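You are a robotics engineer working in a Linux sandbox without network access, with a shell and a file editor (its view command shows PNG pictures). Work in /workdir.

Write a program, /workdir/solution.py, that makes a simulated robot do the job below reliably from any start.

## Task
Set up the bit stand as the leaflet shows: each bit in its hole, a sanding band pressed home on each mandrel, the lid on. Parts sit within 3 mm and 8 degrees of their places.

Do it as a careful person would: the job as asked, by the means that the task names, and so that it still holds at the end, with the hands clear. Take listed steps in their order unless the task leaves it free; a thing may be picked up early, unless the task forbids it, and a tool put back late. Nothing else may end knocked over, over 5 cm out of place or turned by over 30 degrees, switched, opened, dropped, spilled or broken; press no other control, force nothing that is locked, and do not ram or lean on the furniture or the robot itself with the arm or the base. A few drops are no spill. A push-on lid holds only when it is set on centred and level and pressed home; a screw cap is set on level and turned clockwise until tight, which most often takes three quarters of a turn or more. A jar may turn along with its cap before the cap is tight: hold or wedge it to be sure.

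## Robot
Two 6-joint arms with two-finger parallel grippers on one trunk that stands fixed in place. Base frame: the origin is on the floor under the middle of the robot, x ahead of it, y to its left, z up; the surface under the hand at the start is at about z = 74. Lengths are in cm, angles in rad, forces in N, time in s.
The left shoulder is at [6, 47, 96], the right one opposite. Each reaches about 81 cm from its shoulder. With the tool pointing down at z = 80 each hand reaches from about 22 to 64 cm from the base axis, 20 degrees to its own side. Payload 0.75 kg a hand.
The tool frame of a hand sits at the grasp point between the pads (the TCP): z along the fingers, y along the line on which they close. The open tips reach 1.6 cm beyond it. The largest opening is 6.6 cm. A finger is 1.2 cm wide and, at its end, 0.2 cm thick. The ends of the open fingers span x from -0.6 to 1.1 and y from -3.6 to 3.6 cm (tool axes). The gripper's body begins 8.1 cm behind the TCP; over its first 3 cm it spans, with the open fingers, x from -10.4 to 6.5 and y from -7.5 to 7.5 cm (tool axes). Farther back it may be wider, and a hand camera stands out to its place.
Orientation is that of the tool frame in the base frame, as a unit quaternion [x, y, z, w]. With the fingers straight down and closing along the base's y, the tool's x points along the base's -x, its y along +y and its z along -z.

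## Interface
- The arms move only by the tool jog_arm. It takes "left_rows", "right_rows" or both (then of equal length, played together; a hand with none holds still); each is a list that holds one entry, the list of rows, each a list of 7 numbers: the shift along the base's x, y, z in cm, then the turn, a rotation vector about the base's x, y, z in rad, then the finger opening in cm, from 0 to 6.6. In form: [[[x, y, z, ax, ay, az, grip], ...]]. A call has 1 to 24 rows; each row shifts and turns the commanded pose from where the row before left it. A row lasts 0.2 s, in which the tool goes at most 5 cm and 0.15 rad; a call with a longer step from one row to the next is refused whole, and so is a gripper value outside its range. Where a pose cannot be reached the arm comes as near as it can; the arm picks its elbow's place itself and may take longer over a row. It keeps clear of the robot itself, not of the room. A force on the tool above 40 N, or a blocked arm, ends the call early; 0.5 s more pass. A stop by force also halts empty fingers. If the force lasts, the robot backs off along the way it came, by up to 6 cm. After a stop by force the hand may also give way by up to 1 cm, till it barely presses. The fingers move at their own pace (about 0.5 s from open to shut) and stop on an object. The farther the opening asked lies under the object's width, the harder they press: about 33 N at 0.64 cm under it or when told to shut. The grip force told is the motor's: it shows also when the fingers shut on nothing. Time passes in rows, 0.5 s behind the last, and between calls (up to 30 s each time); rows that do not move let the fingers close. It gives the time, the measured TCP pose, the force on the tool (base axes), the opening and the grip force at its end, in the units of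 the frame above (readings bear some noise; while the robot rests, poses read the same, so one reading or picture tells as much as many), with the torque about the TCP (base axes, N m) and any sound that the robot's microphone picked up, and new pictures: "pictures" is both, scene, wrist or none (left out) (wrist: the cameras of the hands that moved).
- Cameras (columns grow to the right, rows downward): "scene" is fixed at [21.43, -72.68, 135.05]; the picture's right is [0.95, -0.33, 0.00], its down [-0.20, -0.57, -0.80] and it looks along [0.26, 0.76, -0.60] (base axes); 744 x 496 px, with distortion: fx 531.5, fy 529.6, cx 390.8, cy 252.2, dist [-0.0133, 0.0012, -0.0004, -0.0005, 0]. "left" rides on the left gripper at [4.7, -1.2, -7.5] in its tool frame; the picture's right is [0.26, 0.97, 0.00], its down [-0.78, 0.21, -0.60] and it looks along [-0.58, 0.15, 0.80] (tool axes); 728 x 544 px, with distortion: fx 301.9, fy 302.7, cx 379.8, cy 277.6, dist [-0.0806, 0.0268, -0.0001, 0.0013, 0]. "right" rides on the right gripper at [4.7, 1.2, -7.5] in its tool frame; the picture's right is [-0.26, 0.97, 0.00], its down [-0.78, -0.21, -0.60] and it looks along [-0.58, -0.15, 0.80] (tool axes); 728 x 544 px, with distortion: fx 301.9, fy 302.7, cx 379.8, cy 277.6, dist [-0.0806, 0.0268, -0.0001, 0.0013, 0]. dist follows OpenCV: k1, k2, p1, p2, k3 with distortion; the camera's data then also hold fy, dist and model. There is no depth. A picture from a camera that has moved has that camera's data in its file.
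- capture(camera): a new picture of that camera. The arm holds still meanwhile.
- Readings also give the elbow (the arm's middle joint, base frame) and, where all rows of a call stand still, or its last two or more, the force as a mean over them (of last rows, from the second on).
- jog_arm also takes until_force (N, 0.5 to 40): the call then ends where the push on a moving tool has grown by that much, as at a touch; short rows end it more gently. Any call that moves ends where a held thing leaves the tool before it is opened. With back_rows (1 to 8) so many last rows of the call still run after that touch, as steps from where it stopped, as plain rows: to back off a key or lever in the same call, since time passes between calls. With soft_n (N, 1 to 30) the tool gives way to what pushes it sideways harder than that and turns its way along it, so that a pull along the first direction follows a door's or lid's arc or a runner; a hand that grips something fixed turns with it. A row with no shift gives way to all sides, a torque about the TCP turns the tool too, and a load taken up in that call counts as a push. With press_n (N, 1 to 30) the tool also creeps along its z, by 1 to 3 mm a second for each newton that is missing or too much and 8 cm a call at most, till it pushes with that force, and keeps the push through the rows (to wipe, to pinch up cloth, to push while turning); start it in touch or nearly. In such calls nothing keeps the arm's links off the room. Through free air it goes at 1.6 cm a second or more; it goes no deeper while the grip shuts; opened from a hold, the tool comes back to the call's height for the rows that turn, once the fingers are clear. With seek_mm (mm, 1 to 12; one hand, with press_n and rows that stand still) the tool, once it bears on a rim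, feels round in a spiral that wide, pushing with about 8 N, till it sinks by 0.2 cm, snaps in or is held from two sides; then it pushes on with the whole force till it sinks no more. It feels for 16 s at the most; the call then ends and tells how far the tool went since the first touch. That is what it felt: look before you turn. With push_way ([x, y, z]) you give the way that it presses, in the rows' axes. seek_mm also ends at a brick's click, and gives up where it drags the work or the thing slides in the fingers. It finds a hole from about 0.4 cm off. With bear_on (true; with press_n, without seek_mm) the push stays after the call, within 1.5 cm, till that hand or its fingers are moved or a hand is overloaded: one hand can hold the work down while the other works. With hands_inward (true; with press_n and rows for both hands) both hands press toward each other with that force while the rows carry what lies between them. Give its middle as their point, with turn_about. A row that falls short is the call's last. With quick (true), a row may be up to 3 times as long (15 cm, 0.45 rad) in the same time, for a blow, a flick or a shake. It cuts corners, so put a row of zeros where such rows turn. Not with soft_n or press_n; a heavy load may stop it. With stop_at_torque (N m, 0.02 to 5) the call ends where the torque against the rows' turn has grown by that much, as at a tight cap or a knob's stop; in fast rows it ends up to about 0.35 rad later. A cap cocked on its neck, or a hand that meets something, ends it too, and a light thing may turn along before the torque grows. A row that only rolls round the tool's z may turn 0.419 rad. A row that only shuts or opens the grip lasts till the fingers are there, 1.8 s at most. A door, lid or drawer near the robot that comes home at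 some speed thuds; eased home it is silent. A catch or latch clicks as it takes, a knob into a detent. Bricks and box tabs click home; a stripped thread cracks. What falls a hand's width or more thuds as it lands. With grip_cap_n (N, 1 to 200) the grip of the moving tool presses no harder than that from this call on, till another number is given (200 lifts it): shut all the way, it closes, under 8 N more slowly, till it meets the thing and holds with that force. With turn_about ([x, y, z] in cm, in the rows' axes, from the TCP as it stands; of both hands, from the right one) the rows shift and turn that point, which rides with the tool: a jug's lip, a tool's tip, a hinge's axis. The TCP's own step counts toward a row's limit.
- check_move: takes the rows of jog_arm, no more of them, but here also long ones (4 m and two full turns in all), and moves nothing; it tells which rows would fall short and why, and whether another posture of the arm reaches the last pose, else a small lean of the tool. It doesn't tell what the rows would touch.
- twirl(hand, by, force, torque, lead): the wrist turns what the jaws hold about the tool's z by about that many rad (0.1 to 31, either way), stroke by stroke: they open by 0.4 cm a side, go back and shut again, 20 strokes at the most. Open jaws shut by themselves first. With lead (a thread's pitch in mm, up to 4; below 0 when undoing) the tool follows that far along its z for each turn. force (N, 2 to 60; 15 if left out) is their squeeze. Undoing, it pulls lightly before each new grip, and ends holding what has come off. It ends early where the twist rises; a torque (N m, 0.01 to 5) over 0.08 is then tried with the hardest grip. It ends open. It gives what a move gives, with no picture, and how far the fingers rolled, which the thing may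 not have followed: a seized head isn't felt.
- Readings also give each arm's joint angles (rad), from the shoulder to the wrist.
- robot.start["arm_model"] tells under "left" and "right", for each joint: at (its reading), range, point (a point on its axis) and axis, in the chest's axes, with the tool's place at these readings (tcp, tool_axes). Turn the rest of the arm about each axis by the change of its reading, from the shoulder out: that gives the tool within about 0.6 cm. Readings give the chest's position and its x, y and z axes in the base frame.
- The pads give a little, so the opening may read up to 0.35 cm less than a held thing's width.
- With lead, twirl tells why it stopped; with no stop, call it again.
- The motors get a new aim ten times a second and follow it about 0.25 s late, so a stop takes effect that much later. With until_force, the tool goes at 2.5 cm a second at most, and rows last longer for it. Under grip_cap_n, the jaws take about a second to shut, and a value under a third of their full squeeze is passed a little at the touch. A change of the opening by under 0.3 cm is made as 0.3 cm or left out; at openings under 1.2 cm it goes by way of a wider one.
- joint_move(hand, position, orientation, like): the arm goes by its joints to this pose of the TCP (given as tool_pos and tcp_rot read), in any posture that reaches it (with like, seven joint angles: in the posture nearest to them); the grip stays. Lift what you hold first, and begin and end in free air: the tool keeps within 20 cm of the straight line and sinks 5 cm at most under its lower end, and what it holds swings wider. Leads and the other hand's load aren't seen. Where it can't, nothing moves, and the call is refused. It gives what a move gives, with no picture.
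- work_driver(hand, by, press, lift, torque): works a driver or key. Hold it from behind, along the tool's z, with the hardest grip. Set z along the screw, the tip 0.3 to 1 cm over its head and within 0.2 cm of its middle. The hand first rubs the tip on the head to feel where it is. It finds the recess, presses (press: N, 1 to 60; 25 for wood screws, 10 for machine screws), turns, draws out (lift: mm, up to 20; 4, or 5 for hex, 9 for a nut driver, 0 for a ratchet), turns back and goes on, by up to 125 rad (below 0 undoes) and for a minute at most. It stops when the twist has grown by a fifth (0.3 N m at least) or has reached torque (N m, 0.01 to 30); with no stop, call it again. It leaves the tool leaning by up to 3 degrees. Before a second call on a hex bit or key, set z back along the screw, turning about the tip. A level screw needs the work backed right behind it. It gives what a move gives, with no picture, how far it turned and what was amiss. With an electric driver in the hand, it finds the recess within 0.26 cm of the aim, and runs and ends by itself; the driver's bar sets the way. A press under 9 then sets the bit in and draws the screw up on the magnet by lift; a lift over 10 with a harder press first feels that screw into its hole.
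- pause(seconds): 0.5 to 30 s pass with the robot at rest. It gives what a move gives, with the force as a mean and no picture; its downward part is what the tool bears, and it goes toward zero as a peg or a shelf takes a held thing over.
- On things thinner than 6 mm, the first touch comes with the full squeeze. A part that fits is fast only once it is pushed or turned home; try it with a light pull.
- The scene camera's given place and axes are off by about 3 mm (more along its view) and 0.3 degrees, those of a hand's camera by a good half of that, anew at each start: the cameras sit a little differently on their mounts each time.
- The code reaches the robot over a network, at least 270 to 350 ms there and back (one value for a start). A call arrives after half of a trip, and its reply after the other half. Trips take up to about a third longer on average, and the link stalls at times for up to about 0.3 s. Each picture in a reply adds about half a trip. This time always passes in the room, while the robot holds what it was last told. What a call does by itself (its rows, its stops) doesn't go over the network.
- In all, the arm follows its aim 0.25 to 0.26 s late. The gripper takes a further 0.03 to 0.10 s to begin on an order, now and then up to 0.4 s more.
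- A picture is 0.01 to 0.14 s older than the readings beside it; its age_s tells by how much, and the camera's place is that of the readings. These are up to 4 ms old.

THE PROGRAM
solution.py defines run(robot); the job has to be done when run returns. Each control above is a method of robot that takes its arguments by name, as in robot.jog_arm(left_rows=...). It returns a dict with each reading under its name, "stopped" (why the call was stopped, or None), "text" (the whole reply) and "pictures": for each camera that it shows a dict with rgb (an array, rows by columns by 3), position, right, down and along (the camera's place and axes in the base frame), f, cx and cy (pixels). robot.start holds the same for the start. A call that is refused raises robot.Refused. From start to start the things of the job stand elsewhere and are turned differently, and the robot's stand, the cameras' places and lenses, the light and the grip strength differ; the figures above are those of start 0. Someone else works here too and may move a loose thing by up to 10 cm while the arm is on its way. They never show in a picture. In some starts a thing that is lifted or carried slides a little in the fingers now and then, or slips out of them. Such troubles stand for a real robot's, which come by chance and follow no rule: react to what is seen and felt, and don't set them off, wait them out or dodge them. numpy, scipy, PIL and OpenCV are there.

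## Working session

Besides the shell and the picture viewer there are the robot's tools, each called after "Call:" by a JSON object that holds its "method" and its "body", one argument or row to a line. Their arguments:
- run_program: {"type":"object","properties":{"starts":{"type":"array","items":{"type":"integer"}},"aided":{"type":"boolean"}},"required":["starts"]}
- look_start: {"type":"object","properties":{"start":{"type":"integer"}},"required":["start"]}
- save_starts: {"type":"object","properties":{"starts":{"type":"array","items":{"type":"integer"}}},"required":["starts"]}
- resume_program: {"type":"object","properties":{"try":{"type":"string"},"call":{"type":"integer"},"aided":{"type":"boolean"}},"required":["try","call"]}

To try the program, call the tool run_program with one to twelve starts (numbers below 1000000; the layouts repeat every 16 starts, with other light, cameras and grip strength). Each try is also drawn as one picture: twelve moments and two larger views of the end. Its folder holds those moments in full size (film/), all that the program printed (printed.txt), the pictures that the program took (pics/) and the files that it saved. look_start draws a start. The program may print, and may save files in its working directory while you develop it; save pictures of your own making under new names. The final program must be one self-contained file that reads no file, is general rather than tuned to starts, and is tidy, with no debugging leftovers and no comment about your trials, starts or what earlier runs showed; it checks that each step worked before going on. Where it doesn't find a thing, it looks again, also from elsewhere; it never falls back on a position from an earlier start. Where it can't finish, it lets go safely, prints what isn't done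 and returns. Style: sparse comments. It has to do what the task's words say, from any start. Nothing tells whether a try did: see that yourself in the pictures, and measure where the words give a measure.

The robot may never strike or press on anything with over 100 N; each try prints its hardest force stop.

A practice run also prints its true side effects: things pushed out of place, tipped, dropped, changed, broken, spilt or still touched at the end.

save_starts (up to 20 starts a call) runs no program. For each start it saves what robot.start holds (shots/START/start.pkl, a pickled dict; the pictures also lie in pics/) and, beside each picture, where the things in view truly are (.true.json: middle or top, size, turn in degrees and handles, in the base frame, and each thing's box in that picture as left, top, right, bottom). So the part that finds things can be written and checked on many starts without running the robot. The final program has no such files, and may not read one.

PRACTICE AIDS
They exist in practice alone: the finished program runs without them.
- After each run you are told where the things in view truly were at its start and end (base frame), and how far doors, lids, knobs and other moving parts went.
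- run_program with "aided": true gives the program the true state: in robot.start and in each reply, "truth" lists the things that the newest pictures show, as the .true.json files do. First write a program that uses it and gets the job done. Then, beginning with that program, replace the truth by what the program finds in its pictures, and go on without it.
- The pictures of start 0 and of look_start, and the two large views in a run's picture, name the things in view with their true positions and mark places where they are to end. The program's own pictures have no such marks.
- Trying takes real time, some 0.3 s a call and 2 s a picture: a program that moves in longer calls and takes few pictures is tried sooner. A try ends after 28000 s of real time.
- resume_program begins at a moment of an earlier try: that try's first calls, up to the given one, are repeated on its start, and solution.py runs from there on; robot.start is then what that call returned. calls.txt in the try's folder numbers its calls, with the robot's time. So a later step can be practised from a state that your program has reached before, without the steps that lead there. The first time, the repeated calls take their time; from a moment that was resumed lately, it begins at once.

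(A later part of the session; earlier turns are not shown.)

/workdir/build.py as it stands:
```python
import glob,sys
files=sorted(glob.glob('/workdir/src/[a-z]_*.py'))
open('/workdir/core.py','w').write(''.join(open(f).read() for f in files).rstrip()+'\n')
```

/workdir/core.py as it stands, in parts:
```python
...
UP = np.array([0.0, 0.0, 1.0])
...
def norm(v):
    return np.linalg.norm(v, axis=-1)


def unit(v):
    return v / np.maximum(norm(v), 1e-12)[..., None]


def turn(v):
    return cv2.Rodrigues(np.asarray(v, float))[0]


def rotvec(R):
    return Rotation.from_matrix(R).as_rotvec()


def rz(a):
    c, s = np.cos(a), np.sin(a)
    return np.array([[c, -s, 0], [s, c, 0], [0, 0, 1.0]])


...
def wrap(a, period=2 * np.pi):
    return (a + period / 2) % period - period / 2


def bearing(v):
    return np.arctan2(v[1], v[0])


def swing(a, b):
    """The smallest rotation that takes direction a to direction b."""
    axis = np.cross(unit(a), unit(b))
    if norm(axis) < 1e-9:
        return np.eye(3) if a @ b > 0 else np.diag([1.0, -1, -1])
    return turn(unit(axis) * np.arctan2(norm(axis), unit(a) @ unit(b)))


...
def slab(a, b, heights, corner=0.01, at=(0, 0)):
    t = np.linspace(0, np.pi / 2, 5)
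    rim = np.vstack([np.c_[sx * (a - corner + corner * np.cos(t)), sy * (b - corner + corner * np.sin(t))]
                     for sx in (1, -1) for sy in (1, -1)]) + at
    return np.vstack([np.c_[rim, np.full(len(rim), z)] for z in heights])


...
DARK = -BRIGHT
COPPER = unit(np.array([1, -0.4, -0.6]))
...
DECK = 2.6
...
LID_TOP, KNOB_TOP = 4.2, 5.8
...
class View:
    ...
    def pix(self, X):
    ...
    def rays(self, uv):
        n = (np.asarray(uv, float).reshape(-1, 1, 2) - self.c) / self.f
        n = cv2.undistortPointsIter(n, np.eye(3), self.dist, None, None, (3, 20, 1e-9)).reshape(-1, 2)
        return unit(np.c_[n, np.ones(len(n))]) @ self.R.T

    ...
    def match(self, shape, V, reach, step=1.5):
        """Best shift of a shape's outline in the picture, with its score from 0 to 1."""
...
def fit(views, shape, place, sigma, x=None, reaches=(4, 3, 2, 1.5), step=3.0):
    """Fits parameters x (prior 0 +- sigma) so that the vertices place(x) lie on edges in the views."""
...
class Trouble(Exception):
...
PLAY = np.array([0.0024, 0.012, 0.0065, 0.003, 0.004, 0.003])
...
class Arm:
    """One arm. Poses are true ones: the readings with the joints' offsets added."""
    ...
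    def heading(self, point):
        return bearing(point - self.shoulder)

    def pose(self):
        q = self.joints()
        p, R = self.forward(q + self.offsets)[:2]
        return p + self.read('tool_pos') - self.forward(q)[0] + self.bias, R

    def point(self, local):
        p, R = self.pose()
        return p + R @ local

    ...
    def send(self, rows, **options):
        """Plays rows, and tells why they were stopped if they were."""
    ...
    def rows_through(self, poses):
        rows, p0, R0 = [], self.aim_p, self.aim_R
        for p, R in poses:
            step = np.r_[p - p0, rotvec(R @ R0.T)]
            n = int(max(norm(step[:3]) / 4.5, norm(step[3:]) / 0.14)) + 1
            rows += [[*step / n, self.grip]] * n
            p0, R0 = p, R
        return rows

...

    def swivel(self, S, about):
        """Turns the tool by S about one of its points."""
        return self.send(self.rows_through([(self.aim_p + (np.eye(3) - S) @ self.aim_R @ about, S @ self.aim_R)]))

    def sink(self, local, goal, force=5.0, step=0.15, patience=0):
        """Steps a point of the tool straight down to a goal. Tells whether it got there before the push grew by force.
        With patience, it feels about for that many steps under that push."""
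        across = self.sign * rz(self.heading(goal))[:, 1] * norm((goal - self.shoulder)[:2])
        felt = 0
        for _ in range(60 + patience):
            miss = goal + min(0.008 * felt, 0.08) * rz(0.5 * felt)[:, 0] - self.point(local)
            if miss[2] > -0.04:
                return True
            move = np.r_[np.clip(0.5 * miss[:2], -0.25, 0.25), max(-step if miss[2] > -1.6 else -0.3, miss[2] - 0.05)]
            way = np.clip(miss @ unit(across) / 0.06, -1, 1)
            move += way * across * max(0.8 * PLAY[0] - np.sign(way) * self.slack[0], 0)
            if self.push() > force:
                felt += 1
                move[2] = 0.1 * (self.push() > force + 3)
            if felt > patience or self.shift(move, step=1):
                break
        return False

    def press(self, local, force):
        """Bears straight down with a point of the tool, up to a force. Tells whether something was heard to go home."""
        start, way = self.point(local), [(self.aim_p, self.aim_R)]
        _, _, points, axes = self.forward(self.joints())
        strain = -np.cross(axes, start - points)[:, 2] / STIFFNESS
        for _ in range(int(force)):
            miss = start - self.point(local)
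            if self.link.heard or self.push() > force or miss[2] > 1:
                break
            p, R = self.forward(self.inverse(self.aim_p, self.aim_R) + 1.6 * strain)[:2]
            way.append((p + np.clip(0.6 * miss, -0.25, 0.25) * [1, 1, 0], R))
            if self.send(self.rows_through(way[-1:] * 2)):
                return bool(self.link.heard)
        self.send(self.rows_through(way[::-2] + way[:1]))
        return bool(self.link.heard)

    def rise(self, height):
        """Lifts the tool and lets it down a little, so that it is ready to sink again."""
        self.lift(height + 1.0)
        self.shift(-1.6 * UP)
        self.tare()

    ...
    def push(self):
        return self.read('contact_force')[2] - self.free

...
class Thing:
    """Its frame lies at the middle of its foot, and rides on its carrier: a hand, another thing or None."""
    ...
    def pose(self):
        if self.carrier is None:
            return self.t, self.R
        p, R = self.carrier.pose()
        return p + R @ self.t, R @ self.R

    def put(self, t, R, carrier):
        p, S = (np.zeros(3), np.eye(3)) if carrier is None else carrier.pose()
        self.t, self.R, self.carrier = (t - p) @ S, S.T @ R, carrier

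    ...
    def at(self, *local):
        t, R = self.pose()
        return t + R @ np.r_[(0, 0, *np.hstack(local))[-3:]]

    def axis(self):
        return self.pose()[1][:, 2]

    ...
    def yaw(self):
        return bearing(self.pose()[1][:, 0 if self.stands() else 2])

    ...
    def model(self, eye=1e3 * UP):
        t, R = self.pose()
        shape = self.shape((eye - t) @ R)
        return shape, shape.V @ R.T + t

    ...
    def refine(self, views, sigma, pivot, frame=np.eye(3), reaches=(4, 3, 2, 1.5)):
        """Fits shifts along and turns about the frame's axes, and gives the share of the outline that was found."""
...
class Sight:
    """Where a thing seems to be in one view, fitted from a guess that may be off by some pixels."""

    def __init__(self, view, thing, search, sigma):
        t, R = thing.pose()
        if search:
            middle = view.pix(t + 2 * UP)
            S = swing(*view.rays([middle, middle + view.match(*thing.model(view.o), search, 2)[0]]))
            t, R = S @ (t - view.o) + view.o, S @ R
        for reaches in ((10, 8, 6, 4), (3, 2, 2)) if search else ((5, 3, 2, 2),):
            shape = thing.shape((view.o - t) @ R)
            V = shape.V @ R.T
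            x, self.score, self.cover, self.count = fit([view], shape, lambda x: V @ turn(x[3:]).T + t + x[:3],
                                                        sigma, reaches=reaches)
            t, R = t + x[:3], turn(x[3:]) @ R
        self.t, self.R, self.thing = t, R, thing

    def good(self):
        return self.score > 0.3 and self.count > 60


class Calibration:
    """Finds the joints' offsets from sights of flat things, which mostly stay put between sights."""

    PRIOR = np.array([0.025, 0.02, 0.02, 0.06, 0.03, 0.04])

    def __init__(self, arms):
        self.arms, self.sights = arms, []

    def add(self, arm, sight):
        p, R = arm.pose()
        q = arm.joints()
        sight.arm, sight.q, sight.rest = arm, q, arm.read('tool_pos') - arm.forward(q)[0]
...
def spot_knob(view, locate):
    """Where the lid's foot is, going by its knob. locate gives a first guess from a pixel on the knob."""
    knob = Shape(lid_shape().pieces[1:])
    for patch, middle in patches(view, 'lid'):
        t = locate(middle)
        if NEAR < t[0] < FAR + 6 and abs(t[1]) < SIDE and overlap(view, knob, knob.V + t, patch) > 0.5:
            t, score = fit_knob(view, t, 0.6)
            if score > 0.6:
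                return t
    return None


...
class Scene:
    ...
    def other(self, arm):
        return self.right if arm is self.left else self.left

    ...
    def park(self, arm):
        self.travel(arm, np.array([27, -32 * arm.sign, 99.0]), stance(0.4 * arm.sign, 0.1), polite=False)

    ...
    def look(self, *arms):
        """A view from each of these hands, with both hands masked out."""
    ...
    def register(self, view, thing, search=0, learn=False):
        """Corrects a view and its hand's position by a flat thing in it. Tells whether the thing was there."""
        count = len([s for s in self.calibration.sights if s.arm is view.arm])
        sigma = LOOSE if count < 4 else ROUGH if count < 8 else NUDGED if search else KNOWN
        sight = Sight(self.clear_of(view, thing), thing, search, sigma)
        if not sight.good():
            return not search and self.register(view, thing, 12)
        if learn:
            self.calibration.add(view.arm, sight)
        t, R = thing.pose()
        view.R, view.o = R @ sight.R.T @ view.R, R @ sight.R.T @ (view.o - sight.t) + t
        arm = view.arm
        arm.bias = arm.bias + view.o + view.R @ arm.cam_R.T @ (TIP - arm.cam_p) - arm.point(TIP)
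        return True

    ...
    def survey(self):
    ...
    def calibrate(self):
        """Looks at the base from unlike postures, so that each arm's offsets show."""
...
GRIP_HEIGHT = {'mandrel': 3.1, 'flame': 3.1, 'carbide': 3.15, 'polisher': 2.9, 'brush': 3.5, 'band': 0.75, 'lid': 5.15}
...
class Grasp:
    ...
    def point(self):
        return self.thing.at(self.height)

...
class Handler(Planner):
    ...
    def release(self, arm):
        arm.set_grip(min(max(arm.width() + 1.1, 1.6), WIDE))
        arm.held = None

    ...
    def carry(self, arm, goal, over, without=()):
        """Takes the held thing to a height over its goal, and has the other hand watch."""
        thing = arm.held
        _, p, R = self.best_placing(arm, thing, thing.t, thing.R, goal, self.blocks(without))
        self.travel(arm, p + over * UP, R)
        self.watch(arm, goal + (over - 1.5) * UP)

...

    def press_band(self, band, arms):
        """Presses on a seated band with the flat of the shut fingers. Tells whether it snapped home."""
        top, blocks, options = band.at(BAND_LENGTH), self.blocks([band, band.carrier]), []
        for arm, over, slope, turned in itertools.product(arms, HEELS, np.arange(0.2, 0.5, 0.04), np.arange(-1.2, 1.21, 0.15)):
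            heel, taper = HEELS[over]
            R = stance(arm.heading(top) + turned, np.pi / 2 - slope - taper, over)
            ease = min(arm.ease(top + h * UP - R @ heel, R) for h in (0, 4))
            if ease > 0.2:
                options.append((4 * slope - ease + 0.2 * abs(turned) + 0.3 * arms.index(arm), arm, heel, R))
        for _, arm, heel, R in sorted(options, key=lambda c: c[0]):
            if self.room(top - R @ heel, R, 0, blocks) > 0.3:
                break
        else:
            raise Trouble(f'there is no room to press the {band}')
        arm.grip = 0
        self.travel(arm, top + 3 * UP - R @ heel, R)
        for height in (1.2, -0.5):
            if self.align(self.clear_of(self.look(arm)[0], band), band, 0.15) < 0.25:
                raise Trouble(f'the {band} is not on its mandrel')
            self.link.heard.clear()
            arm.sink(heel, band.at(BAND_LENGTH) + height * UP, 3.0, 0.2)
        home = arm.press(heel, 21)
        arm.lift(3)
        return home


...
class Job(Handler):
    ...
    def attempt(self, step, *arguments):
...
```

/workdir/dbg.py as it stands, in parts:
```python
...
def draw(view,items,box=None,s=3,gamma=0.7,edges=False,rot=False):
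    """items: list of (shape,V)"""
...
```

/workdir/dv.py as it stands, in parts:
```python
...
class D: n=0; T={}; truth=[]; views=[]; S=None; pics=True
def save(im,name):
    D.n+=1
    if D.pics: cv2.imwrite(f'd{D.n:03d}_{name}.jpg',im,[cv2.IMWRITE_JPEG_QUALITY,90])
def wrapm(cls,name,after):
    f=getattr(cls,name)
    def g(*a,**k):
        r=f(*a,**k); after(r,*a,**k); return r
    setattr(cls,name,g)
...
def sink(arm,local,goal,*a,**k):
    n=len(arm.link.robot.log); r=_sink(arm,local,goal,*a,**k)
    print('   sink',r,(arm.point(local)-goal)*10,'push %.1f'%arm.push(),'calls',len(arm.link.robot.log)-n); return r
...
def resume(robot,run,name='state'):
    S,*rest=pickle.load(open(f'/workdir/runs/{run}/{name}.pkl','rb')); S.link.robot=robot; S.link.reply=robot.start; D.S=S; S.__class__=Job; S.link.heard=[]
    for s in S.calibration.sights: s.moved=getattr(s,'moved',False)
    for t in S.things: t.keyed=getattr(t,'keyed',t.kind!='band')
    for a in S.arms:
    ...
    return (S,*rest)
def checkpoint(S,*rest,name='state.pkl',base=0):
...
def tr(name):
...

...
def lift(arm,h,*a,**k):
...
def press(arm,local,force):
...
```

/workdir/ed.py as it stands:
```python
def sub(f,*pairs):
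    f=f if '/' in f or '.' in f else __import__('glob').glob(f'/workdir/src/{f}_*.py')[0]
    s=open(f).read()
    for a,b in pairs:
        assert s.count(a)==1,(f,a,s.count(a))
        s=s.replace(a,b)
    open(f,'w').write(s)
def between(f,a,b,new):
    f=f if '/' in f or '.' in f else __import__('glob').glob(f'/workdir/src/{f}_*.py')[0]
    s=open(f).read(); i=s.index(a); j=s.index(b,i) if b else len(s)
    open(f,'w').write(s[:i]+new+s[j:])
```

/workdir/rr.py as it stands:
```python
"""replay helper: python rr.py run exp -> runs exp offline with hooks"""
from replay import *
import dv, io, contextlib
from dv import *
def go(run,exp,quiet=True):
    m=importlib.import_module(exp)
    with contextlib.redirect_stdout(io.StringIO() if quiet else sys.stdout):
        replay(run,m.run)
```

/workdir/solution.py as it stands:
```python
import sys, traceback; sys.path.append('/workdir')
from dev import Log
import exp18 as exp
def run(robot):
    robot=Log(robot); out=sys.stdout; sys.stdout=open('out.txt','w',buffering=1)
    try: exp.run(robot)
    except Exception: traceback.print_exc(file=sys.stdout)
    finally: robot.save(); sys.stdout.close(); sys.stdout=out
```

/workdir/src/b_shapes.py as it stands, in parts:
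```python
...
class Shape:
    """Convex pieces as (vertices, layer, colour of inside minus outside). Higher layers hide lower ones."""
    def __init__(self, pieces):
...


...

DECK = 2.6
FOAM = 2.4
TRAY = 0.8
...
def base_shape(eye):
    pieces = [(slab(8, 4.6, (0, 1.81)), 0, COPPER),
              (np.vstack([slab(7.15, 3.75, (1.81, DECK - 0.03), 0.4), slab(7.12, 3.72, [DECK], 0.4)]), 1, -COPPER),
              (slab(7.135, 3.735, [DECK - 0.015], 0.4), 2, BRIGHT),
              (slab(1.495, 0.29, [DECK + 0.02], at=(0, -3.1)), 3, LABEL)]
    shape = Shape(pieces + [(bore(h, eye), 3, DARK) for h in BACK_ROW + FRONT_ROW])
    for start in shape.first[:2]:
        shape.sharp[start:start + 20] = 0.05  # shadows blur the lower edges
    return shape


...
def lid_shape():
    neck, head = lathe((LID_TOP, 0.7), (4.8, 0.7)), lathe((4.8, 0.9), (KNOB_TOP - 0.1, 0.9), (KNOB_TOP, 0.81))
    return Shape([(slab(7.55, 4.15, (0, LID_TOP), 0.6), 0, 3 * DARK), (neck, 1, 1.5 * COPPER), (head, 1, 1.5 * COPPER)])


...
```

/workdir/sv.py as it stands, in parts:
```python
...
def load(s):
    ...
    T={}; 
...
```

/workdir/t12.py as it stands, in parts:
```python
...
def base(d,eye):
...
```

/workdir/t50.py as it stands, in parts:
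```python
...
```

View /workdir/v/a.png

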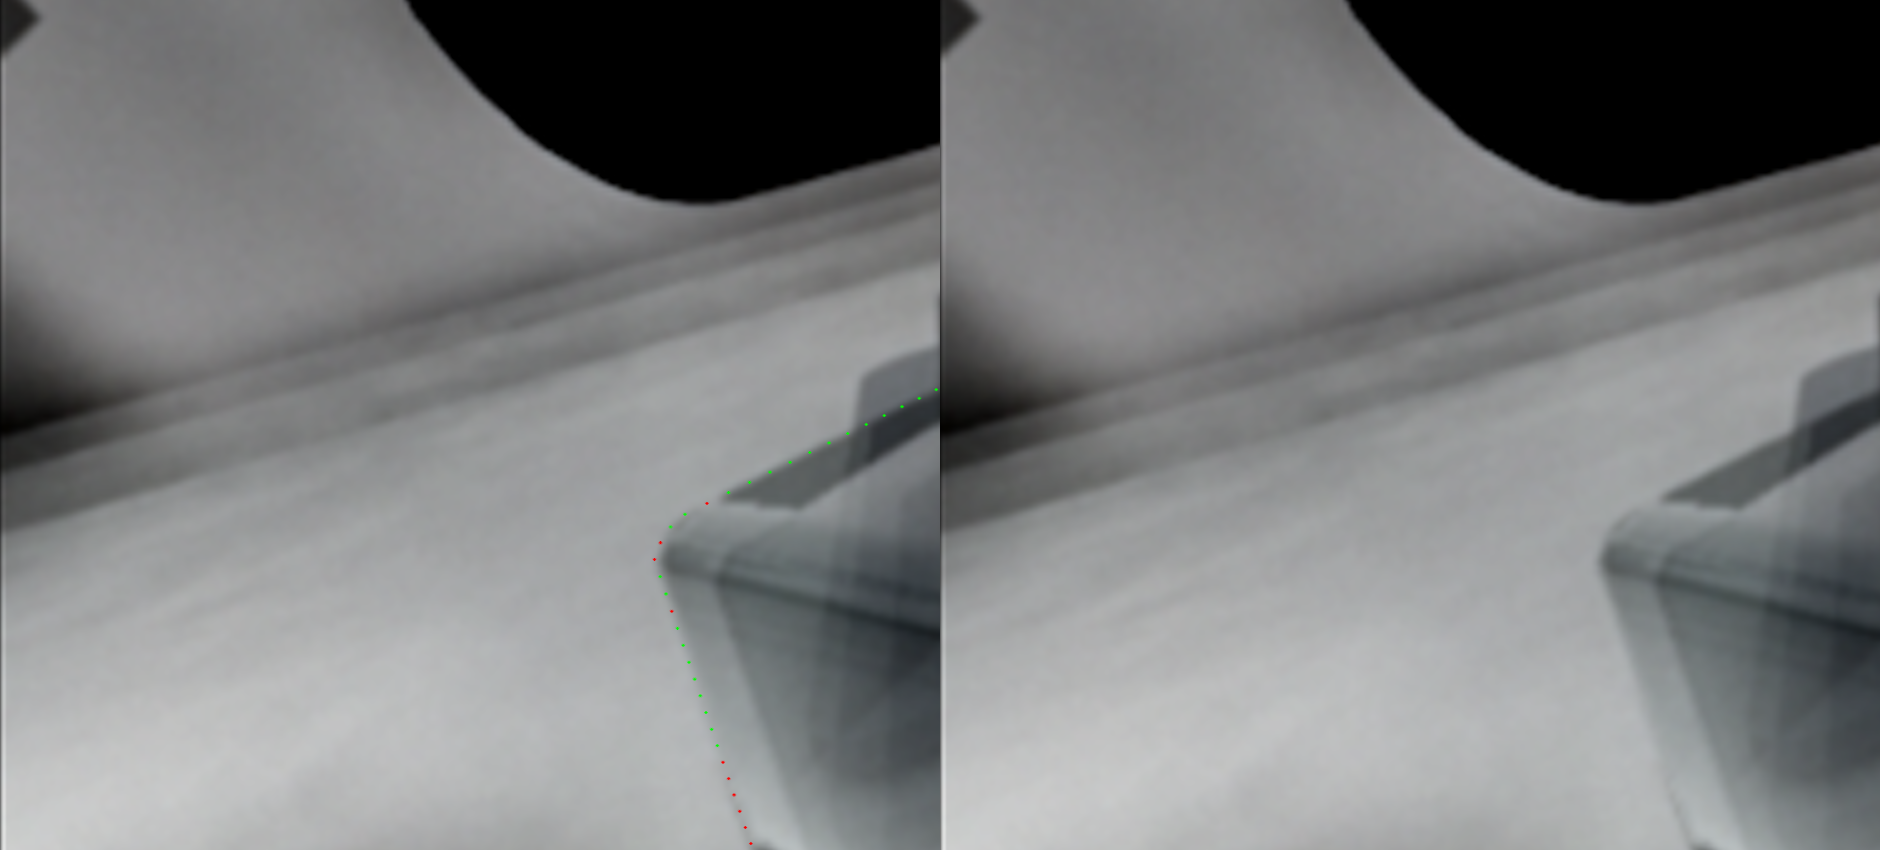

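```bash
cd /workdir && cat > p1.py <<'E'
from ed import *
sub('b',("DECK = 2.6\n","SEAT, DECK = 1.81, 2.6\n"),
("(slab(8, 4.6, (0, 1.81)), 0, COPPER)","(slab(8, 4.6, (0, SEAT)), 0, COPPER)"),
("slab(7.15, 3.75, (1.81, DECK - 0.03), 0.4)","slab(7.15, 3.75, (SEAT, DECK - 0.03), 0.4)"),
("""    return Shape([(slab(7.55, 4.15, (0, LID_TOP), 0.6), 0, 3 * DARK), (neck, 1, 1.5 * COPPER), (head, 1, 1.5 * COPPER)])
""","""    hood = np.vstack([slab(7.54, 4.14, (0, LID_TOP - 0.17), 0.3), slab(7.38, 3.98, [LID_TOP - 0.01], 0.14)])
    return Shape([(hood, 0, 3 * DARK), (neck, 1, 3 * COPPER), (head, 1, 3 * COPPER)])
"""))
between('e',"    def __init__(self, view, thing, search, sigma):","class Calibration",'''    def __init__(self, view, thing, search, sigma):
        self.thing, self.score = thing, -1.0
        t, R = thing.pose()
        self.descend(view, t, R, search, sigma)
        for depth in (1.5, -1.5, 3, -3) if search else ():
            if self.score < 0.5:
                self.descend(view, t + depth * sigma[2] * unit(t - view.o), R, search, sigma)
        for shift in [(0.8, 0, 0), (-0.8, 0, 0), (0, 0.8, 0), (0, -0.8, 0)] if search else ():
            if 0.15 < self.score < 0.5:
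                self.descend(view, self.t + self.R @ shift, self.R, 0, sigma)

    def descend(self, view, t, R, search, sigma):
        if search:
            shape, middle = self.thing.shape((view.o - t) @ R), view.pix(t + 2 * UP)
            S = swing(*view.rays([middle, middle + view.match(shape, shape.V @ R.T + t, search, 2)[0]]))
            t, R = S @ (t - view.o) + view.o, S @ R
        for reaches in ((10, 8, 6, 4), (3, 2, 2)) if search else ((5, 3, 2, 2),):
            shape = self.thing.shape((view.o - t) @ R)
            V = shape.V @ R.T
            x, score, cover, count = fit([view], shape, lambda x: V @ turn(x[3:]).T + t + x[:3], sigma, reaches=reaches)
            t, R = t + x[:3], turn(x[3:]) @ R
        if score > self.score:
            self.t, self.R, self.score, self.cover, self.count = t, R, score, cover, count

    def good(self, least=0.42):
        return self.score > least and self.count > 60


''')
sub('g',("        if not sight.good():\n            return not search and self.register(view, thing, 12)","        if not sight.good(0.42 if learn or not search else 0.3):\n            return not search and self.register(view, thing, 12)"))
sub('f',("            if score > 0.6:\n                return t","            if score > 0.55:\n                return t"))
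sub('h',("""    def press_band(self, band, arms):""",'''    def measure_lid(self, arm, search=0):
        """Measures the lid while it is high enough for its edges not to be taken for the base's."""
        lid = arm.held
        views = self.look(arm, self.other(arm))
        if not self.register(views[1], self.base, search):
            raise Trouble('the base is not where it was')
        self.register(views[0], self.base, search)
        lid.score = lid.refine(views, [0.15, 0.15, 0.15, 0.04, 0.04, 0.04], GRIP_HEIGHT['lid'], reaches=(24, 16, 12, 8, 6, 4, 3, 2, 1.5))
        return lid.score

    def squaring(self, lid):
        """The turn that makes the lid level and square with the base."""
        S = swing(lid.axis(), UP)
        return rz(wrap(self.base.yaw() - bearing(S @ lid.pose()[1][:, 0]), np.pi)) @ S

    def cover(self, arm):
        lid = arm.held
        seat = lambda height=0.0: self.base.at(SEAT + height)
        self.carry(arm, seat(), 5.5)
        for k in range(8):
            self.measure_lid(arm, 12)
            for _ in range(3):
                if norm(rotvec(self.squaring(lid))) > 0.012:
                    arm.swivel(self.squaring(lid), lid.t)
                    arm.rise(seat(5.5)[2] - lid.at(0)[2])
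            arm.sink(lid.t, seat(4.0), steer=lambda: self.squaring(lid))
            self.measure_lid(arm)
            arm.sink(lid.t, seat(1.1), steer=lambda: self.squaring(lid))
            self.link.heard.clear()
            if arm.sink(lid.t, seat(0.35), 3.5, 0.12, 20, lambda: self.squaring(lid)):
                break
            arm.rise(4.5)
        else:
            raise Trouble('the lid does not go over the deck')
        arm.sink(lid.t, seat(-0.5), 4.0)
        arm.press(lid.t + GRIP_HEIGHT['lid'] * lid.R[:, 2], 21)
        self.release(arm)
        lid.put(seat(), self.base.pose()[1], self.base)
        arm.lift(3)

    def press_band(self, band, arms):'''))
between('d',"    def sink(self","    def press(self",'''    def sink(self, local, goal, force=5.0, step=0.15, patience=0, steer=None):
        """Steps a point of the tool straight down to a goal. Tells whether it got there before the push grew by force.
        With patience, it feels about for that many steps under that push. steer gives the turn that is still wanted."""
        across = self.sign * rz(self.heading(goal))[:, 1] * norm((goal - self.shoulder)[:2])
        felt = 0
        for _ in range(60 + patience):
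            miss = goal + min(0.008 * felt, 0.08) * rz(0.5 * felt)[:, 0] - self.point(local)
            if miss[2] > -0.04:
                return True
            move = np.r_[np.clip(0.5 * miss[:2], -0.25, 0.25), max(-step if miss[2] > -1.6 else -0.3, miss[2] - 0.05)]
            way = np.clip(miss @ unit(across) / 0.06, -1, 1)
            move += way * across * max(0.8 * PLAY[0] - np.sign(way) * self.slack[0], 0)
            if self.push() > force:
                felt += 1
                move[2] = 0.1 * (self.push() > force + 3)
            twist = rotvec(steer()) + min(0.001 * felt, 0.012) * np.sin(0.8 * felt) * UP if steer else np.zeros(3)
            S = turn(np.clip(0.5 * twist, -0.01, 0.01) * (norm(twist) > 0.005))
            if felt > patience or self.swivel(S, local, move):
                break
        return False

''')
sub('d',('''    def swivel(self, S, about):
        """Turns the tool by S about one of its points."""
        return self.send(self.rows_through([(self.aim_p + (np.eye(3) - S) @ self.aim_R @ about, S @ self.aim_R)]))''',
'''    def swivel(self, S, about, shift=0.0):
        """Turns the tool by S about one of its points, and shifts it."""
        return self.send(self.rows_through([(self.aim_p + shift + (np.eye(3) - S) @ self.aim_R @ about, S @ self.aim_R)]))'''),
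("            step = np.r_[p - p0, rotvec(R @ R0.T)]\n","            step = np.round(np.r_[p - p0, rotvec(R @ R0.T)], 9)\n"))
E
python p1.py && python build.py && cat >> dv.py <<'E'
def lidm(r,S,arm,*a):
    lid=arm.held; T=[x for x in D.truth if 'lid' in x['name']]; B=[x for x in D.truth if 'base' in x['name']]
    print('   lid %.2f'%r,'rel',(lid.at(2.9)-S.base.at(1.3)),'turn',rotvec(S.squaring(lid))*1e3,'true',T and B and (np.array(T[0]['centre'])-B[0]['centre'],T[0]['tilt'],T[0]['yaw']-B[0]['yaw']))
wrapm(Handler,'measure_lid',lidm)
_r=Thing.refine
def r2(th,views,*a,**k):
    r=_r(th,views,*a,**k)
    if th.kind=='lid': save(np.hstack([dbg.draw(v,[th.model(v.o)],None,1,gamma=1,rot=True) for v in views]),'lid')
    return r
Thing.refine=r2
_si=Sight.__init__
D.scores=[]
def si(s,view,thing,search,sigma):
    _si(s,view,thing,search,sigma); D.scores.append((thing.kind,search,round(s.score,2),int(s.count)))
Sight.__init__=si
E
cat > exp18.py <<'E'
from dv import *
def run(robot):
    S=D.S=Job(robot); S.calibrate(); S.survey()
    print([a.offsets*1e3 for a in S.arms],[(str(t),t.at(0)[:2]) for t in (S.base,S.board,S.tray)],[(k,v['centre'][:2]) for k,v in D.T.items() if v['size'][0]>15.5])
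    arm=S.attempt(S.fetch,'lid',S.base.at(SEAT)); lid=arm.held
    print('picked',tr('lid'),len(robot.log)); checkpoint(S)
    S.cover(arm)
    S.look(*S.arms); print(tr('lid'),tr('base'))
    print(' '.join('%s%d:%.2f'%(k[:2],s,c) for k,s,c,n in D.scores))
    for a in S.arms: S.park(a)
E
python t50.py 044_start2 2>&1 | sed 's/array//g; s/np.float64//g; s/  */ /g' | cut -c1-220 | head -3
```

```text
left base sc 0.59 n 306 [52.35 7.63] [[53.4, 8.6]] miss [ 0.1 -0.05 -0.11] [-0.23 -2.96 0.45] off [-0. -4.78 1.14 42.68 19.59 3.85]
right base sc 0.58 n 279 [53.71 9.28] [[53.4, 8.6]] miss [-0.13 -0.17 0.18] [-2.62 1.49 -0.14] off [ -2.11 -0.25 -2.76 41.36 -28.46 -0.45]
[ 4.32 -1.18 -7.27] [-0.54 -0.42 1.26]
```

Call:
{"method": "run_program", "body": {
  "starts": [0,2,10,5],
  "aided": true
}}

```text
start 0: the program ran to its end; ended at 431 s after 169 calls; force stops 0; side effects: none; picture: runs/045_start0/film.png
truly, at the start (base frame, cm): bit stand base middle [51.6, 4.8, 75.3], turned 120.0 degrees; ceramic flame bit middle [51.1, 24.9, 77.1], turned -92.0 degrees; carbide barrel bit middle [47.3, 32.2, 77.0], turned -92.0 degrees; silicone polisher bit middle [46.9, 21.5, 77.2], turned -92.0 degrees; nylon brush bit middle [51.1, 28.5, 77.1], turned -92.0 degrees; band mandrel middle [47.2, 28.6, 77.0], turned -92.0 degrees; band mandrel middle [47.1, 25.0, 77.0], turned -92.0 degrees; band mandrel middle [51.3, 32.1, 77.0], turned -92.0 degrees; band mandrel middle [50.9, 21.3, 77.0], turned -92.0 degrees; bit stand lid middle [49.9, -31.1, 77.7], turned -84.0 degrees; brown sanding band middle [47.4, -9.2, 74.4], turned -19.0 degrees; yellow sanding band middle [56.0, -18.5, 74.4], turned 22.0 degrees; pink sanding band middle [39.5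, -38.1, 75.2], turned 148.0 degrees; blue sanding band middle [63.1, -10.9, 74.4], turned -5.0 degrees; bit board middle [49.1, 26.8, 75.2], turned -92.0 degrees; band board middle [46.9, -31.4, 74.6], turned -84.0 degrees
truly, at the end (base frame, cm): bit stand base middle [51.6, 4.8, 75.3], turned 120.0 degrees; ceramic flame bit middle [51.1, 24.9, 77.1], turned -92.0 degrees; carbide barrel bit middle [47.3, 32.2, 77.0], turned -92.0 degrees; silicone polisher bit middle [46.9, 21.5, 77.2], turned -92.0 degrees; nylon brush bit middle [51.1, 28.5, 77.1], turned -92.0 degrees; band mandrel middle [47.2, 28.6, 77.0], turned -92.0 degrees; band mandrel middle [47.1, 25.0, 77.0], turned -92.0 degrees; band mandrel middle [51.3, 32.1, 77.0], turned -92.0 degrees; band mandrel middle [50.9, 21.3, 77.0], turned -92.0 degrees; bit stand lid middle [51.6, 4.9, 78.8], turned -60.0 degrees; brown sanding band middle [47.4, -9.2, 74.4], turned -19.0 degrees; yellow sanding band middle [56.0, -18.5, 74.4], turned 22.0 degrees; pink sanding band middle [39.5, -38.1, 75.2], turned 148.0 degrees; blue sanding band middle [63.1, -10.9, 74.4], turned -5.0 degrees; band board middle [46.9, -31.4, 74.6], turned -84.0 degrees; bit board middle [49.1, 26.8, 75.2], turned -92.0 degrees

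start 2: the program ran to its end; ended at 443 s after 175 calls; force stops 0; side effects: none; picture: runs/045_start2/film.png
truly, at the start (base frame, cm): bit stand base middle [53.4, 8.6, 75.3], turned -123.0 degrees; ceramic flame bit middle [56.7, 31.0, 77.1], turned -91.0 degrees; carbide barrel bit middle [52.8, 38.3, 77.0], turned -91.0 degrees; silicone polisher bit middle [52.6, 27.5, 77.2], turned -91.0 degrees; nylon brush bit middle [56.7, 34.6, 77.1], turned -91.0 degrees; band mandrel middle [52.8, 34.7, 77.0], turned -91.0 degrees; band mandrel middle [52.7, 31.1, 77.0], turned -91.0 degrees; band mandrel middle [56.8, 38.2, 77.0], turned -91.0 degrees; band mandrel middle [56.6, 27.4, 77.0], turned -91.0 degrees; bit stand lid middle [60.1, -15.4, 77.7], turned 64.0 degrees; brown sanding band middle [39.1, -13.8, 74.4], turned -52.0 degrees; yellow sanding band middle [48.4, -38.5, 74.4], turned -68.0 degrees; pink sanding band middle [48.7, -18.6, 75.2], turned 170.0 degrees; blue sanding band middle [36.2, -7.1, 74.4], turned 115.0 degrees; band board middle [56.0, -21.8, 74.6], turned -90.0 degrees; bit board middle [54.7, 32.8, 75.2], turned -91.0 degrees
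truly, at the end (base frame, cm): bit stand base middle [53.4, 8.6, 75.3], turned -123.0 degrees; ceramic flame bit middle [56.7, 31.0, 77.1], turned -91.0 degrees; carbide barrel bit middle [52.8, 38.3, 77.0], turned -91.0 degrees; silicone polisher bit middle [52.6, 27.5, 77.2], turned -91.0 degrees; nylon brush bit middle [56.7, 34.6, 77.1], turned -91.0 degrees; band mandrel middle [52.8, 34.7, 77.0], turned -91.0 degrees; band mandrel middle [52.7, 31.1, 77.0], turned -91.0 degrees; band mandrel middle [56.8, 38.2, 77.0], turned -91.0 degrees; bit stand lid middle [53.5, 8.7, 78.8], turned 57.0 degrees; brown sanding band middle [39.1, -13.8, 74.4], turned -52.0 degrees; yellow sanding band middle [48.4, -38.5, 74.4], turned -68.0 degrees; pink sanding band middle [48.7, -18.6, 75.2], turned 170.0 degrees; blue sanding band middle [36.2, -7.1, 74.4], turned 115.0 degrees; bit board middle [54.7, 32.8, 75.2], turned -91.0 degrees; band board middle [56.0, -21.8, 74.6], turned -90.0 degrees

start 10: the program ran to its end; ended at 411 s after 175 calls; force stops 0; side effects: none; picture: runs/045_start10/film.png
truly, at the start (base frame, cm): bit stand base middle [51.6, 4.3, 75.3], turned 58.0 degrees; ceramic flame bit middle [52.3, 25.6, 77.1], turned -89.0 degrees; silicone polisher bit middle [48.3, 22.0, 77.2], turned -89.0 degrees; nylon brush bit middle [52.2, 29.3, 77.1], turned -89.0 degrees; band mandrel middle [48.2, 29.1, 77.0], turned -89.0 degrees; band mandrel middle [48.3, 25.5, 77.0], turned -89.0 degrees; band mandrel middle [52.1, 32.8, 77.0], turned -89.0 degrees; band mandrel middle [52.4, 22.0, 77.0], turned -89.0 degrees; bit stand lid middle [47.1, -33.0, 77.6], turned 179.0 degrees; brown sanding band middle [42.1, -11.3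, 74.4], turned 123.0 degrees; yellow sanding band middle [37.8, -18.7, 74.4], turned -124.0 degrees; pink sanding band middle [57.2, -7.3, 74.4], turned -80.0 degrees; blue sanding band middle [41.0, -2.6, 74.4], turned -77.0 degrees; bit board middle [50.3, 27.4, 75.2], turned -89.0 degrees; band board middle [52.2, -26.8, 74.6], turned -94.0 degrees; bit stand leaflet middle [74.2, 4.6, 87.3], turned -93.0 degrees
truly, at the end (base frame, cm): bit stand base middle [51.6, 4.3, 75.3], turned 58.0 degrees; bit stand lid middle [51.7, 4.3, 78.8], turned -122.0 degrees; brown sanding band middle [42.1, -11.3, 74.4], turned 123.0 degrees; yellow sanding band middle [37.8, -18.7, 74.4], turned -124.0 degrees; pink sanding band middle [57.2, -7.3, 74.4], turned -80.0 degrees; blue sanding band middle [41.0, -2.6, 74.4], turned -77.0 degrees; bit board middle [50.3, 27.4, 75.2], turned -89.0 degrees; band board middle [52.2, -26.8, 74.6], turned -94.0 degrees

start 5: the program ran to its end; ended at 414 s after 168 calls; force stops 0; side effects: none; picture: runs/045_start5/film.png
truly, at the start (base frame, cm): bit stand base middle [48.2, 2.4, 75.3], turned -34.0 degrees; ceramic flame bit middle [52.9, 24.8, 77.1], turned -81.0 degrees; carbide barrel bit middle [47.7, 31.3, 77.0], turned -81.0 degrees; silicone polisher bit middle [49.5, 20.7, 77.2], turned -81.0 degrees; nylon brush bit middle [52.2, 28.4, 77.1], turned -81.0 degrees; band mandrel middle [48.3, 27.7, 77.0], turned -81.0 degrees; band mandrel middle [48.9, 24.2, 77.0], turned -81.0 degrees; band mandrel middle [51.7, 31.9, 77.0], turned -81.0 degrees; band mandrel middle [53.5, 21.3, 77.0], turned -81.0 degrees; bit stand lid middle [52.7, -32.0, 77.7], turned -97.0 degrees; brown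 sanding band middle [35.3, -10.2, 74.4], turned 22.0 degrees; yellow sanding band middle [52.7, -19.7, 75.2], turned 103.0 degrees; pink sanding band middle [42.8, -21.1, 75.2], turned -142.0 degrees; blue sanding band middle [48.8, -11.1, 74.4], turned 46.0 degrees; bit board middle [50.6, 26.3, 75.2], turned -81.0 degrees; band board middle [48.8, -27.6, 74.6], turned -85.0 degrees
truly, at the end (base frame, cm): bit stand base middle [48.2, 2.4, 75.3], turned -34.0 degrees; ceramic flame bit middle [52.9, 24.8, 77.1], turned -81.0 degrees; carbide barrel bit middle [47.7, 31.3, 77.0], turned -81.0 degrees; silicone polisher bit middle [49.5, 20.7, 77.2], turned -81.0 degrees; nylon brush bit middle [52.2, 28.4, 77.1], turned -81.0 degrees; band mandrel middle [48.3, 27.7, 77.0], turned -81.0 degrees; band mandrel middle [48.9, 24.2, 77.0], turned -81.0 degrees; band mandrel middle [51.7, 31.9, 77.0], turned -81.0 degrees; band mandrel middle [53.5, 21.3, 77.0], turned -81.0 degrees; bit stand lid middle [48.2, 2.5, 78.8], turned -34.0 degrees; brown sanding band middle [35.3, -10.2, 74.4], turned 22.0 degrees; yellow sanding band middle [52.7, -19.7, 75.2], turned 103.0 degrees; pink sanding band middle [42.8, -21.1, 75.2], turned -142.0 degrees; blue sanding band middle [48.8, -11.1, 74.4], turned 46.0 degrees; band board middle [48.8, -27.6, 74.6], turned -85.0 degrees; bit board middle [50.6, 26.3, 75.2], turned -81.0 degrees
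```

```bash
cd /workdir && for r in runs/045*; do echo "## $r"; grep -v "refine.*band" $r/out.txt | sed 's/array//g; s/np.float64//g; s/  */ /g' | cut -c1-330; done
```

```text
## runs/045_start0
[([ 10.87, 4.08, -4.83, -33.54, 10.29, -54.6 ]), ([ 9.79, 7.84, -12.75, -10.58, 1.63, -19.62])] [('base', ([51.43, 4.97])), ('board', ([49. , 26.97])), ('tray', ([ 46.96, -31.16]))] [('bit stand base', [51.6, 4.8]), ('bit board', [49.1, 26.8]), ('band board', [46.9, -31.4]), ('bit stand leaflet', [76.1, -3.7])]
 chose lid right direct tilt 0.84 open 3.2 at [ 50.08 -30.82 74.86] call 90
 sink True [ 1.58 1.11 -0.29] push 0.7 calls 11
 sink True [-1.43 -0.04 -1.35] push 0.7 calls 4
 grip 0 {'grip_cap_n': 12} 1.7 10.0
 grip 0 {'grip_cap_n': 12} 1.7 9.7
 grip 0 {'grip_cap_n': 200} 1.65 29.5
 lift 2.5 [-2.8 -0.28 19.9 ]
picked [([49.9, -31.1, 77.7], 0, -84.0)] 113
 lid 0.66 rel [ 0.09 -0.33 8.79] turn [4.96 2.25 8.48] true (([ 0. , -0.4, 8.8]), 0, -180.0)
 sink True [ 0.48 -0.61 -0.96] push -1.1 calls 9
 lid 0.69 rel [ 0.06 -0.05 7.3 ] turn [-1.54 0.04 7.4 ] true (([ 0. , -0.1, 7.3]), 0, -180.0)
 sink True [ 0.52 -1.07 -1.39] push 0.2 calls 13
 sink True [ 0.14 -1.16 -1.03] push 1.2 calls 8
 sink False [0.87 0.37 5.91] push 4.4 calls 4
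 pressed False right tilt 0.80 under free 0.8 [7, 11, 12, 12, 14, 16, 18, 19, 18, 20, 22, 4] lat [3.7, 3.1]
 grip 2.75 {} 2.75 0.1
 lift 3.0 [-2.23 -1.07 14.95]
[([51.6, 4.9, 78.8], 0, -60.0)] [([51.6, 4.8, 75.3], 0, 120.0)]
ba24:0.60 ba24:0.55 ba24:0.62 ba24:0.56 ba40:0.67 ba40:0.57 ba40:0.60 ba40:0.66 ba40:0.59 ba40:0.57 ba16:0.63 ba16:0.67 ba16:0.60 ba16:0.63 ba16:0.68 ba16:0.65 ba16:0.68 ba16:0.61 tr24:0.55 tr24:0.59 tr24:0.91 tr24:0.59 tr24:0.83 tr24:0.80 tr24:0.81 bo24:0.82 bo14:0.79 bo14:0.73 ba12:0.41 ba12:0.44 ba0:0.38 ba12:0.39 ba0:0.43
## runs/045_start10
[([ 7.57, 0.37, 5.03, -37.1 , -9.67, 29.14]), ([ 13.78, 10.09, -14.44, -20.17, -10.91, 38.25])] [('base', ([51.68, 4.58])), ('board', ([50.28, 27.81])), ('tray', ([ 52.61, -26.52]))] [('bit stand base', [51.6, 4.3]), ('bit board', [50.3, 27.4]), ('bit stand leaflet', [74.2, 4.6]), ('band board', [52.2, -26.8])]
 chose lid right direct tilt 0.68 open 3.2 at [ 48.16 -32.65 73.37] call 84
 sink True [ 0.06 0.28 -0.28] push 0.2 calls 7
 sink True [-0.55 -1.27 -0.66] push 1.4 calls 5
 grip 0 {'grip_cap_n': 12} 1.74 10.6
 grip 0 {'grip_cap_n': 12} 1.74 10.4
 grip 0 {'grip_cap_n': 200} 1.68 33.3
 lift 2.5 [-2.97 -2.83 20.97]
picked [([47.1, -33.0, 77.6], 5, 179.0)] 103
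 lid 0.58 rel [-0.04 0.07 9.01] turn [-60.54 -27.2 -9.22] true (([0. , 0.1, 9. ]), 3, -181.0)
 lift 1.1 [ 0.89 -0.21 6.9 ]
 lift 0.4 [0.1 1.95 6.62]
 lift -0.6 [0.69 2.75 5.28]
 sink True [-0.75 -0.35 -1.39] push -4.2 calls 5
 lid 0.58 rel [-0.03 0. 7.33] turn [ 8.41 -11.48 3.77] true (([0. , 0. , 7.3]), 1, -181.0)
 sink True [-0.6 -2.3 -0.41] push -1.5 calls 20
 sink True [-1.42 0.31 0.37] push -1.3 calls 8
 sink False [-0.52 0.99 7.27] push 4.4 calls 5
 pressed False right tilt 0.64 under free 1.6 [6, 8, 12, 14, 15, 15, 16, 20, 21, 20, 23, 2] lat [9.3, 8.5]
 grip 2.7800000000000002 {} 2.77 0.2
 lift 3.0 [ 0.16 -1.42 17.45]
[([51.7, 4.3, 78.8], 0, -122.0)] [([51.6, 4.3, 75.3], 0, 58.0)]
ba24:0.65 ba24:0.58 ba24:0.59 ba24:0.54 ba40:0.63 ba40:0.66 ba40:0.63 ba40:0.65 ba40:0.61 ba40:0.60 ba16:0.64 ba16:0.67 ba16:0.63 ba16:0.65 ba16:0.60 ba16:0.72 ba16:0.67 ba16:0.62 tr24:0.79 tr24:0.55 tr24:0.85 tr24:0.57 tr24:0.86 tr24:0.86 tr24:0.91 bo24:0.83 bo14:0.81 bo14:0.74 ba12:0.49 ba12:0.42 ba0:0.48 ba0:0.38 ba12:0.38
## runs/045_start2
[([-14.44, -1.17, -4.98, 23.6 , 24.41, 73.93]), ([ -7.92, 2.43, -10.63, 52.29, -9.8 , -40.2 ])] [('base', ([53.44, 9.24])), ('board', ([54.47, 33.17])), ('tray', ([ 56.34, -21.27]))] [('bit stand base', [53.4, 8.6]), ('bit board', [54.7, 32.8]), ('bit stand leaflet', [81.8, 8.2]), ('band board', [56.0, -21.8])]
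 chose lid right direct tilt 0.84 open 3.2 at [ 60.32 -14.77 74.92] call 88
 sink True [-0.53 0.48 -0.04] push 1.2 calls 12
 sink True [-1.64 -0.43 -0.35] push 1.0 calls 3
 grip 0 {'grip_cap_n': 12} 1.72 11.1
 grip 0 {'grip_cap_n': 12} 1.72 11.3
 grip 0 {'grip_cap_n': 200} 1.68 30.1
 lift 2.5 [-4.01 -0.23 13.61]
picked [([60.1, -15.4, 77.7], 0, 64.0)] 110
 NOT registered right base #8
 lid 0.50 rel [-0.01 -0.15 9.12] turn [-11.4 -19.62 -25.88] true (([0. , 0. , 9.1]), 0, 182.0)
 lift 1.0 [-1.16 -0.25 3.15]
 sink True [ 0.17 -0.21 -0.66] push 2.6 calls 17
 lid 0.59 rel [-0.06 -0.04 7.34] turn [-5.94 0.4 -9.52] true (([0. , 0.1, 7.3]), 1, 180.0)
 sink True [-1.12 0.35 -0.02] push 3.1 calls 15
 sink True [0.16 0.43 0.28] push 3.2 calls 9
 sink False [0.32 0.65 8.3 ] push 4.6 calls 1
 pressed False right tilt 0.82 under free -1.9 [10, 10, 10, 12, 13, 18, 21, 5] lat [-4.2, -6.2]
 grip 2.75 {} 2.77 0.0
 lift 3.0 [-2.48 0.81 21.25]
[([53.5, 8.7, 78.8], 0, 57.0)] [([53.4, 8.6, 75.3], 0, -123.0)]
ba24:0.53 ba24:0.59 ba24:0.52 ba24:0.57 ba40:0.56 ba40:0.61 ba40:0.57 ba40:0.64 ba40:0.55 ba40:0.57 ba16:0.60 ba16:0.58 ba16:0.65 ba16:0.59 ba16:0.65 ba16:0.60 ba16:0.64 ba16:0.57 tr24:0.94 tr24:0.65 tr24:0.83 tr24:0.69 tr24:0.91 tr24:0.78 tr24:0.77 bo24:0.88 bo14:0.81 bo14:0.77 ba12:0.51 ba12:0.29 ba0:0.49 ba0:0.32 ba12:0.32
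## runs/045_start5
[([-29.03, -1.66, 5.5 , 59.04, 5.84, -13.24]), ([ 0.37, 2.06, -5.09, 15.28, -16.07, 22.84])] [('base', ([48.3 , 2.59])), ('board', ([50.47, 26.65])), ('tray', ([ 49.17, -27.43]))] [('bit stand base', [48.2, 2.4]), ('bit board', [50.6, 26.3]), ('bit stand leaflet', [74.4, 1.3]), ('band board', [48.8, -27.6])]
 chose lid right direct tilt 0.52 open 3.2 at [ 53.84 -31.3 73.17] call 84
 sink True [-0.02 0.39 -0.22] push 1.0 calls 7
 sink True [ 0.12 -0.91 -0.73] push -0.7 calls 4
 grip 0 {'grip_cap_n': 12} 1.72 10.8
 grip 0 {'grip_cap_n': 12} 1.72 10.7
 grip 0 {'grip_cap_n': 200} 1.68 22.4
 lift 2.5 [-2.65 -1.01 19.36]
picked [([52.7, -32.0, 77.7], 0, -97.0)] 102
 lid 0.60 rel [ 0.18 -0.23 8.93] turn [-10.41 -7.7 1.06] true (([ 0.1, -0.3, 9. ]), 1, -1.0)
 lift 1.0 [-0.24 0.19 6.41]
 lift 0.3 [0.94 2.66 7.02]
 lift -0.1 [1.03 2.75 7.94]
 sink True [-0.86 0.69 -1.55] push -3.3 calls 7
 lid 0.66 rel [-0.11 0.01 7.3 ] turn [ 1.19 4.15 -8.96] true (([-0.2, 0. , 7.3]), 1, -1.0)
 sink True [-0.12 0.28 -1.88] push -0.6 calls 20
 sink True [-0.6 -1.59 -0.96] push 0.0 calls 5
 sink False [1.04 0.67 5.99] push 6.2 calls 5
 pressed False right tilt 0.51 under free 0.9 [9, 13, 14, 16, 17, 18, 19, 20, 21, 23, 2] lat [4.8, 4.4]
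 grip 2.79 {} 2.79 0.0
 lift 3.0 [-0.16 0.9 21.73]
[([48.2, 2.5, 78.8], 0, -34.0)] [([48.2, 2.4, 75.3], 0, -34.0)]
ba24:0.58 ba24:0.66 ba24:0.57 ba24:0.65 ba40:0.57 ba40:0.56 ba40:0.64 ba40:0.53 ba40:0.56 ba40:0.56 ba16:0.57 ba16:0.69 ba16:0.53 ba16:0.59 ba16:0.57 ba16:0.58 ba16:0.63 ba16:0.59 tr24:0.82 tr24:0.57 tr24:0.88 tr24:0.58 tr24:0.75 tr24:0.89 tr24:0.92 bo24:0.84 bo14:0.82 bo14:0.81 ba12:0.55 ba12:0.43 ba0:0.54 ba0:0.46
```

```bash
cd /workdir && ls start0/pics shots/0 shots/0/pics 2>/dev/null | head -30; python - <<'E'
import json,glob
f=glob.glob('shots/0/pics/*scene.true.json')[0]
d=json.load(open(f))
for x in (d if isinstance(d,list) else d.get('things',d)):
    if 'lid' in str(x) or 'base' in str(x): print(x)
E
cat > exp19.py <<'E'
from dv import *
def run(robot):
    S,n=resume(robot,RUN); arm=S.right; lid=arm.held
    _p=Arm.press
    def p(arm,local,force):
        r=_p(arm,local,36); S.look(S.left); print(tr('lid'),tr('base'))
        for k in range(3):
            arm.lift(0.7); S.look(S.left); print(tr('lid'),tr('base'),arm.push())
        raise Trouble('x')
    Arm.press=p
    S.cover(arm)
RUN='045_start5'
E
sed -i 's/import exp18/import exp19/' solution.py; python -c "
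import pickle,core;print(pickle.load(open('runs/045_start5/state.pkl','rb'))[-1])"
```

```text
shots/0:
pics
start.pkl

shots/0/pics:
000_left.json
000_left.png
000_left.true.json
000_right.json
000_right.png
000_right.true.json
000_scene.json
000_scene.png
000_scene.true.json

start0/pics:
000_left.json
000_left.png
000_right.json
000_right.png
000_scene.json
000_scene.png
{'name': 'bit stand base', 'centre': [51.6, 4.8, 75.3], 'size': [16.0, 9.2, 2.6], 'yaw': 120.0, 'tilt': 0, 'foot_top_z': [74.0, 76.6], 'box': [363, 218, 457, 278]}
{'name': 'bit stand lid', 'centre': [49.9, -31.1, 77.7], 'size': [15.1, 8.3, 5.8], 'yaw': -84.0, 'tilt': 0, 'foot_top_z': [74.8, 80.6], 'box': [437, 328, 547, 442]}
101
```

Call:
{"method": "resume_program", "body": {
  "try": "045_start5",
  "call": 101,
  "aided": true
}}

```text
start 5: the program ran to its end; ended at 417 s after 76 calls; force stops 0; side effects: fb lid is still touched; picture: runs/046_start5/film.png
truly, at the start (base frame, cm): bit stand base middle [48.2, 2.4, 75.3], turned -34.0 degrees; ceramic flame bit middle [52.9, 24.8, 77.1], turned -81.0 degrees; carbide barrel bit middle [47.7, 31.3, 77.0], turned -81.0 degrees; silicone polisher bit middle [49.5, 20.7, 77.2], turned -81.0 degrees; nylon brush bit middle [52.2, 28.4, 77.1], turned -81.0 degrees; band mandrel middle [48.3, 27.7, 77.0], turned -81.0 degrees; band mandrel middle [48.9, 24.2, 77.0], turned -81.0 degrees; band mandrel middle [51.7, 31.9, 77.0], turned -81.0 degrees; band mandrel middle [53.5, 21.3, 77.0], turned -81.0 degrees; bit stand lid middle [52.7, -32.0, 77.7], turned -97.0 degrees; brown sanding band middle [35.3, -10.2, 74.4], turned 22.0 degrees; yellow sanding band middle [52.7, -19.7, 75.2], turned 103.0 degrees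; pink sanding band middle [42.8, -21.1, 75.2], turned -142.0 degrees; blue sanding band middle [48.8, -11.1, 74.4], turned 46.0 degrees; bit board middle [50.6, 26.3, 75.2], turned -81.0 degrees; band board middle [48.8, -27.6, 74.6], turned -85.0 degrees
truly, at the end (base frame, cm): bit stand base middle [48.3, 2.5, 75.3], turned -34.0 degrees; ceramic flame bit middle [52.9, 24.8, 77.1], turned -81.0 degrees; carbide barrel bit middle [47.7, 31.3, 77.0], turned -81.0 degrees; silicone polisher bit middle [49.5, 20.7, 77.2], turned -81.0 degrees; nylon brush bit middle [52.2, 28.4, 77.1], turned -81.0 degrees; band mandrel middle [48.3, 27.7, 77.0], turned -81.0 degrees; band mandrel middle [48.9, 24.2, 77.0], turned -81.0 degrees; band mandrel middle [51.7, 31.9, 77.0], turned -81.0 degrees; band mandrel middle [53.5, 21.3, 77.0], turned -81.0 degrees; bit stand lid middle [51.2, 5.9, 90.8], turned -34.0 degrees; brown sanding band middle [35.3, -10.2, 74.4], turned 22.0 degrees; yellow sanding band middle [52.7, -19.7, 75.2], turned 103.0 degrees; pink sanding band middle [42.8, -21.1, 75.2], turned -142.0 degrees; blue sanding band middle [48.8, -11.1, 74.4], turned 46.0 degrees; bit board middle [50.6, 26.3, 75.2], turned -81.0 degrees; bit stand leaflet middle [74.4, 1.3, 87.3], turned -79.0 degrees
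```

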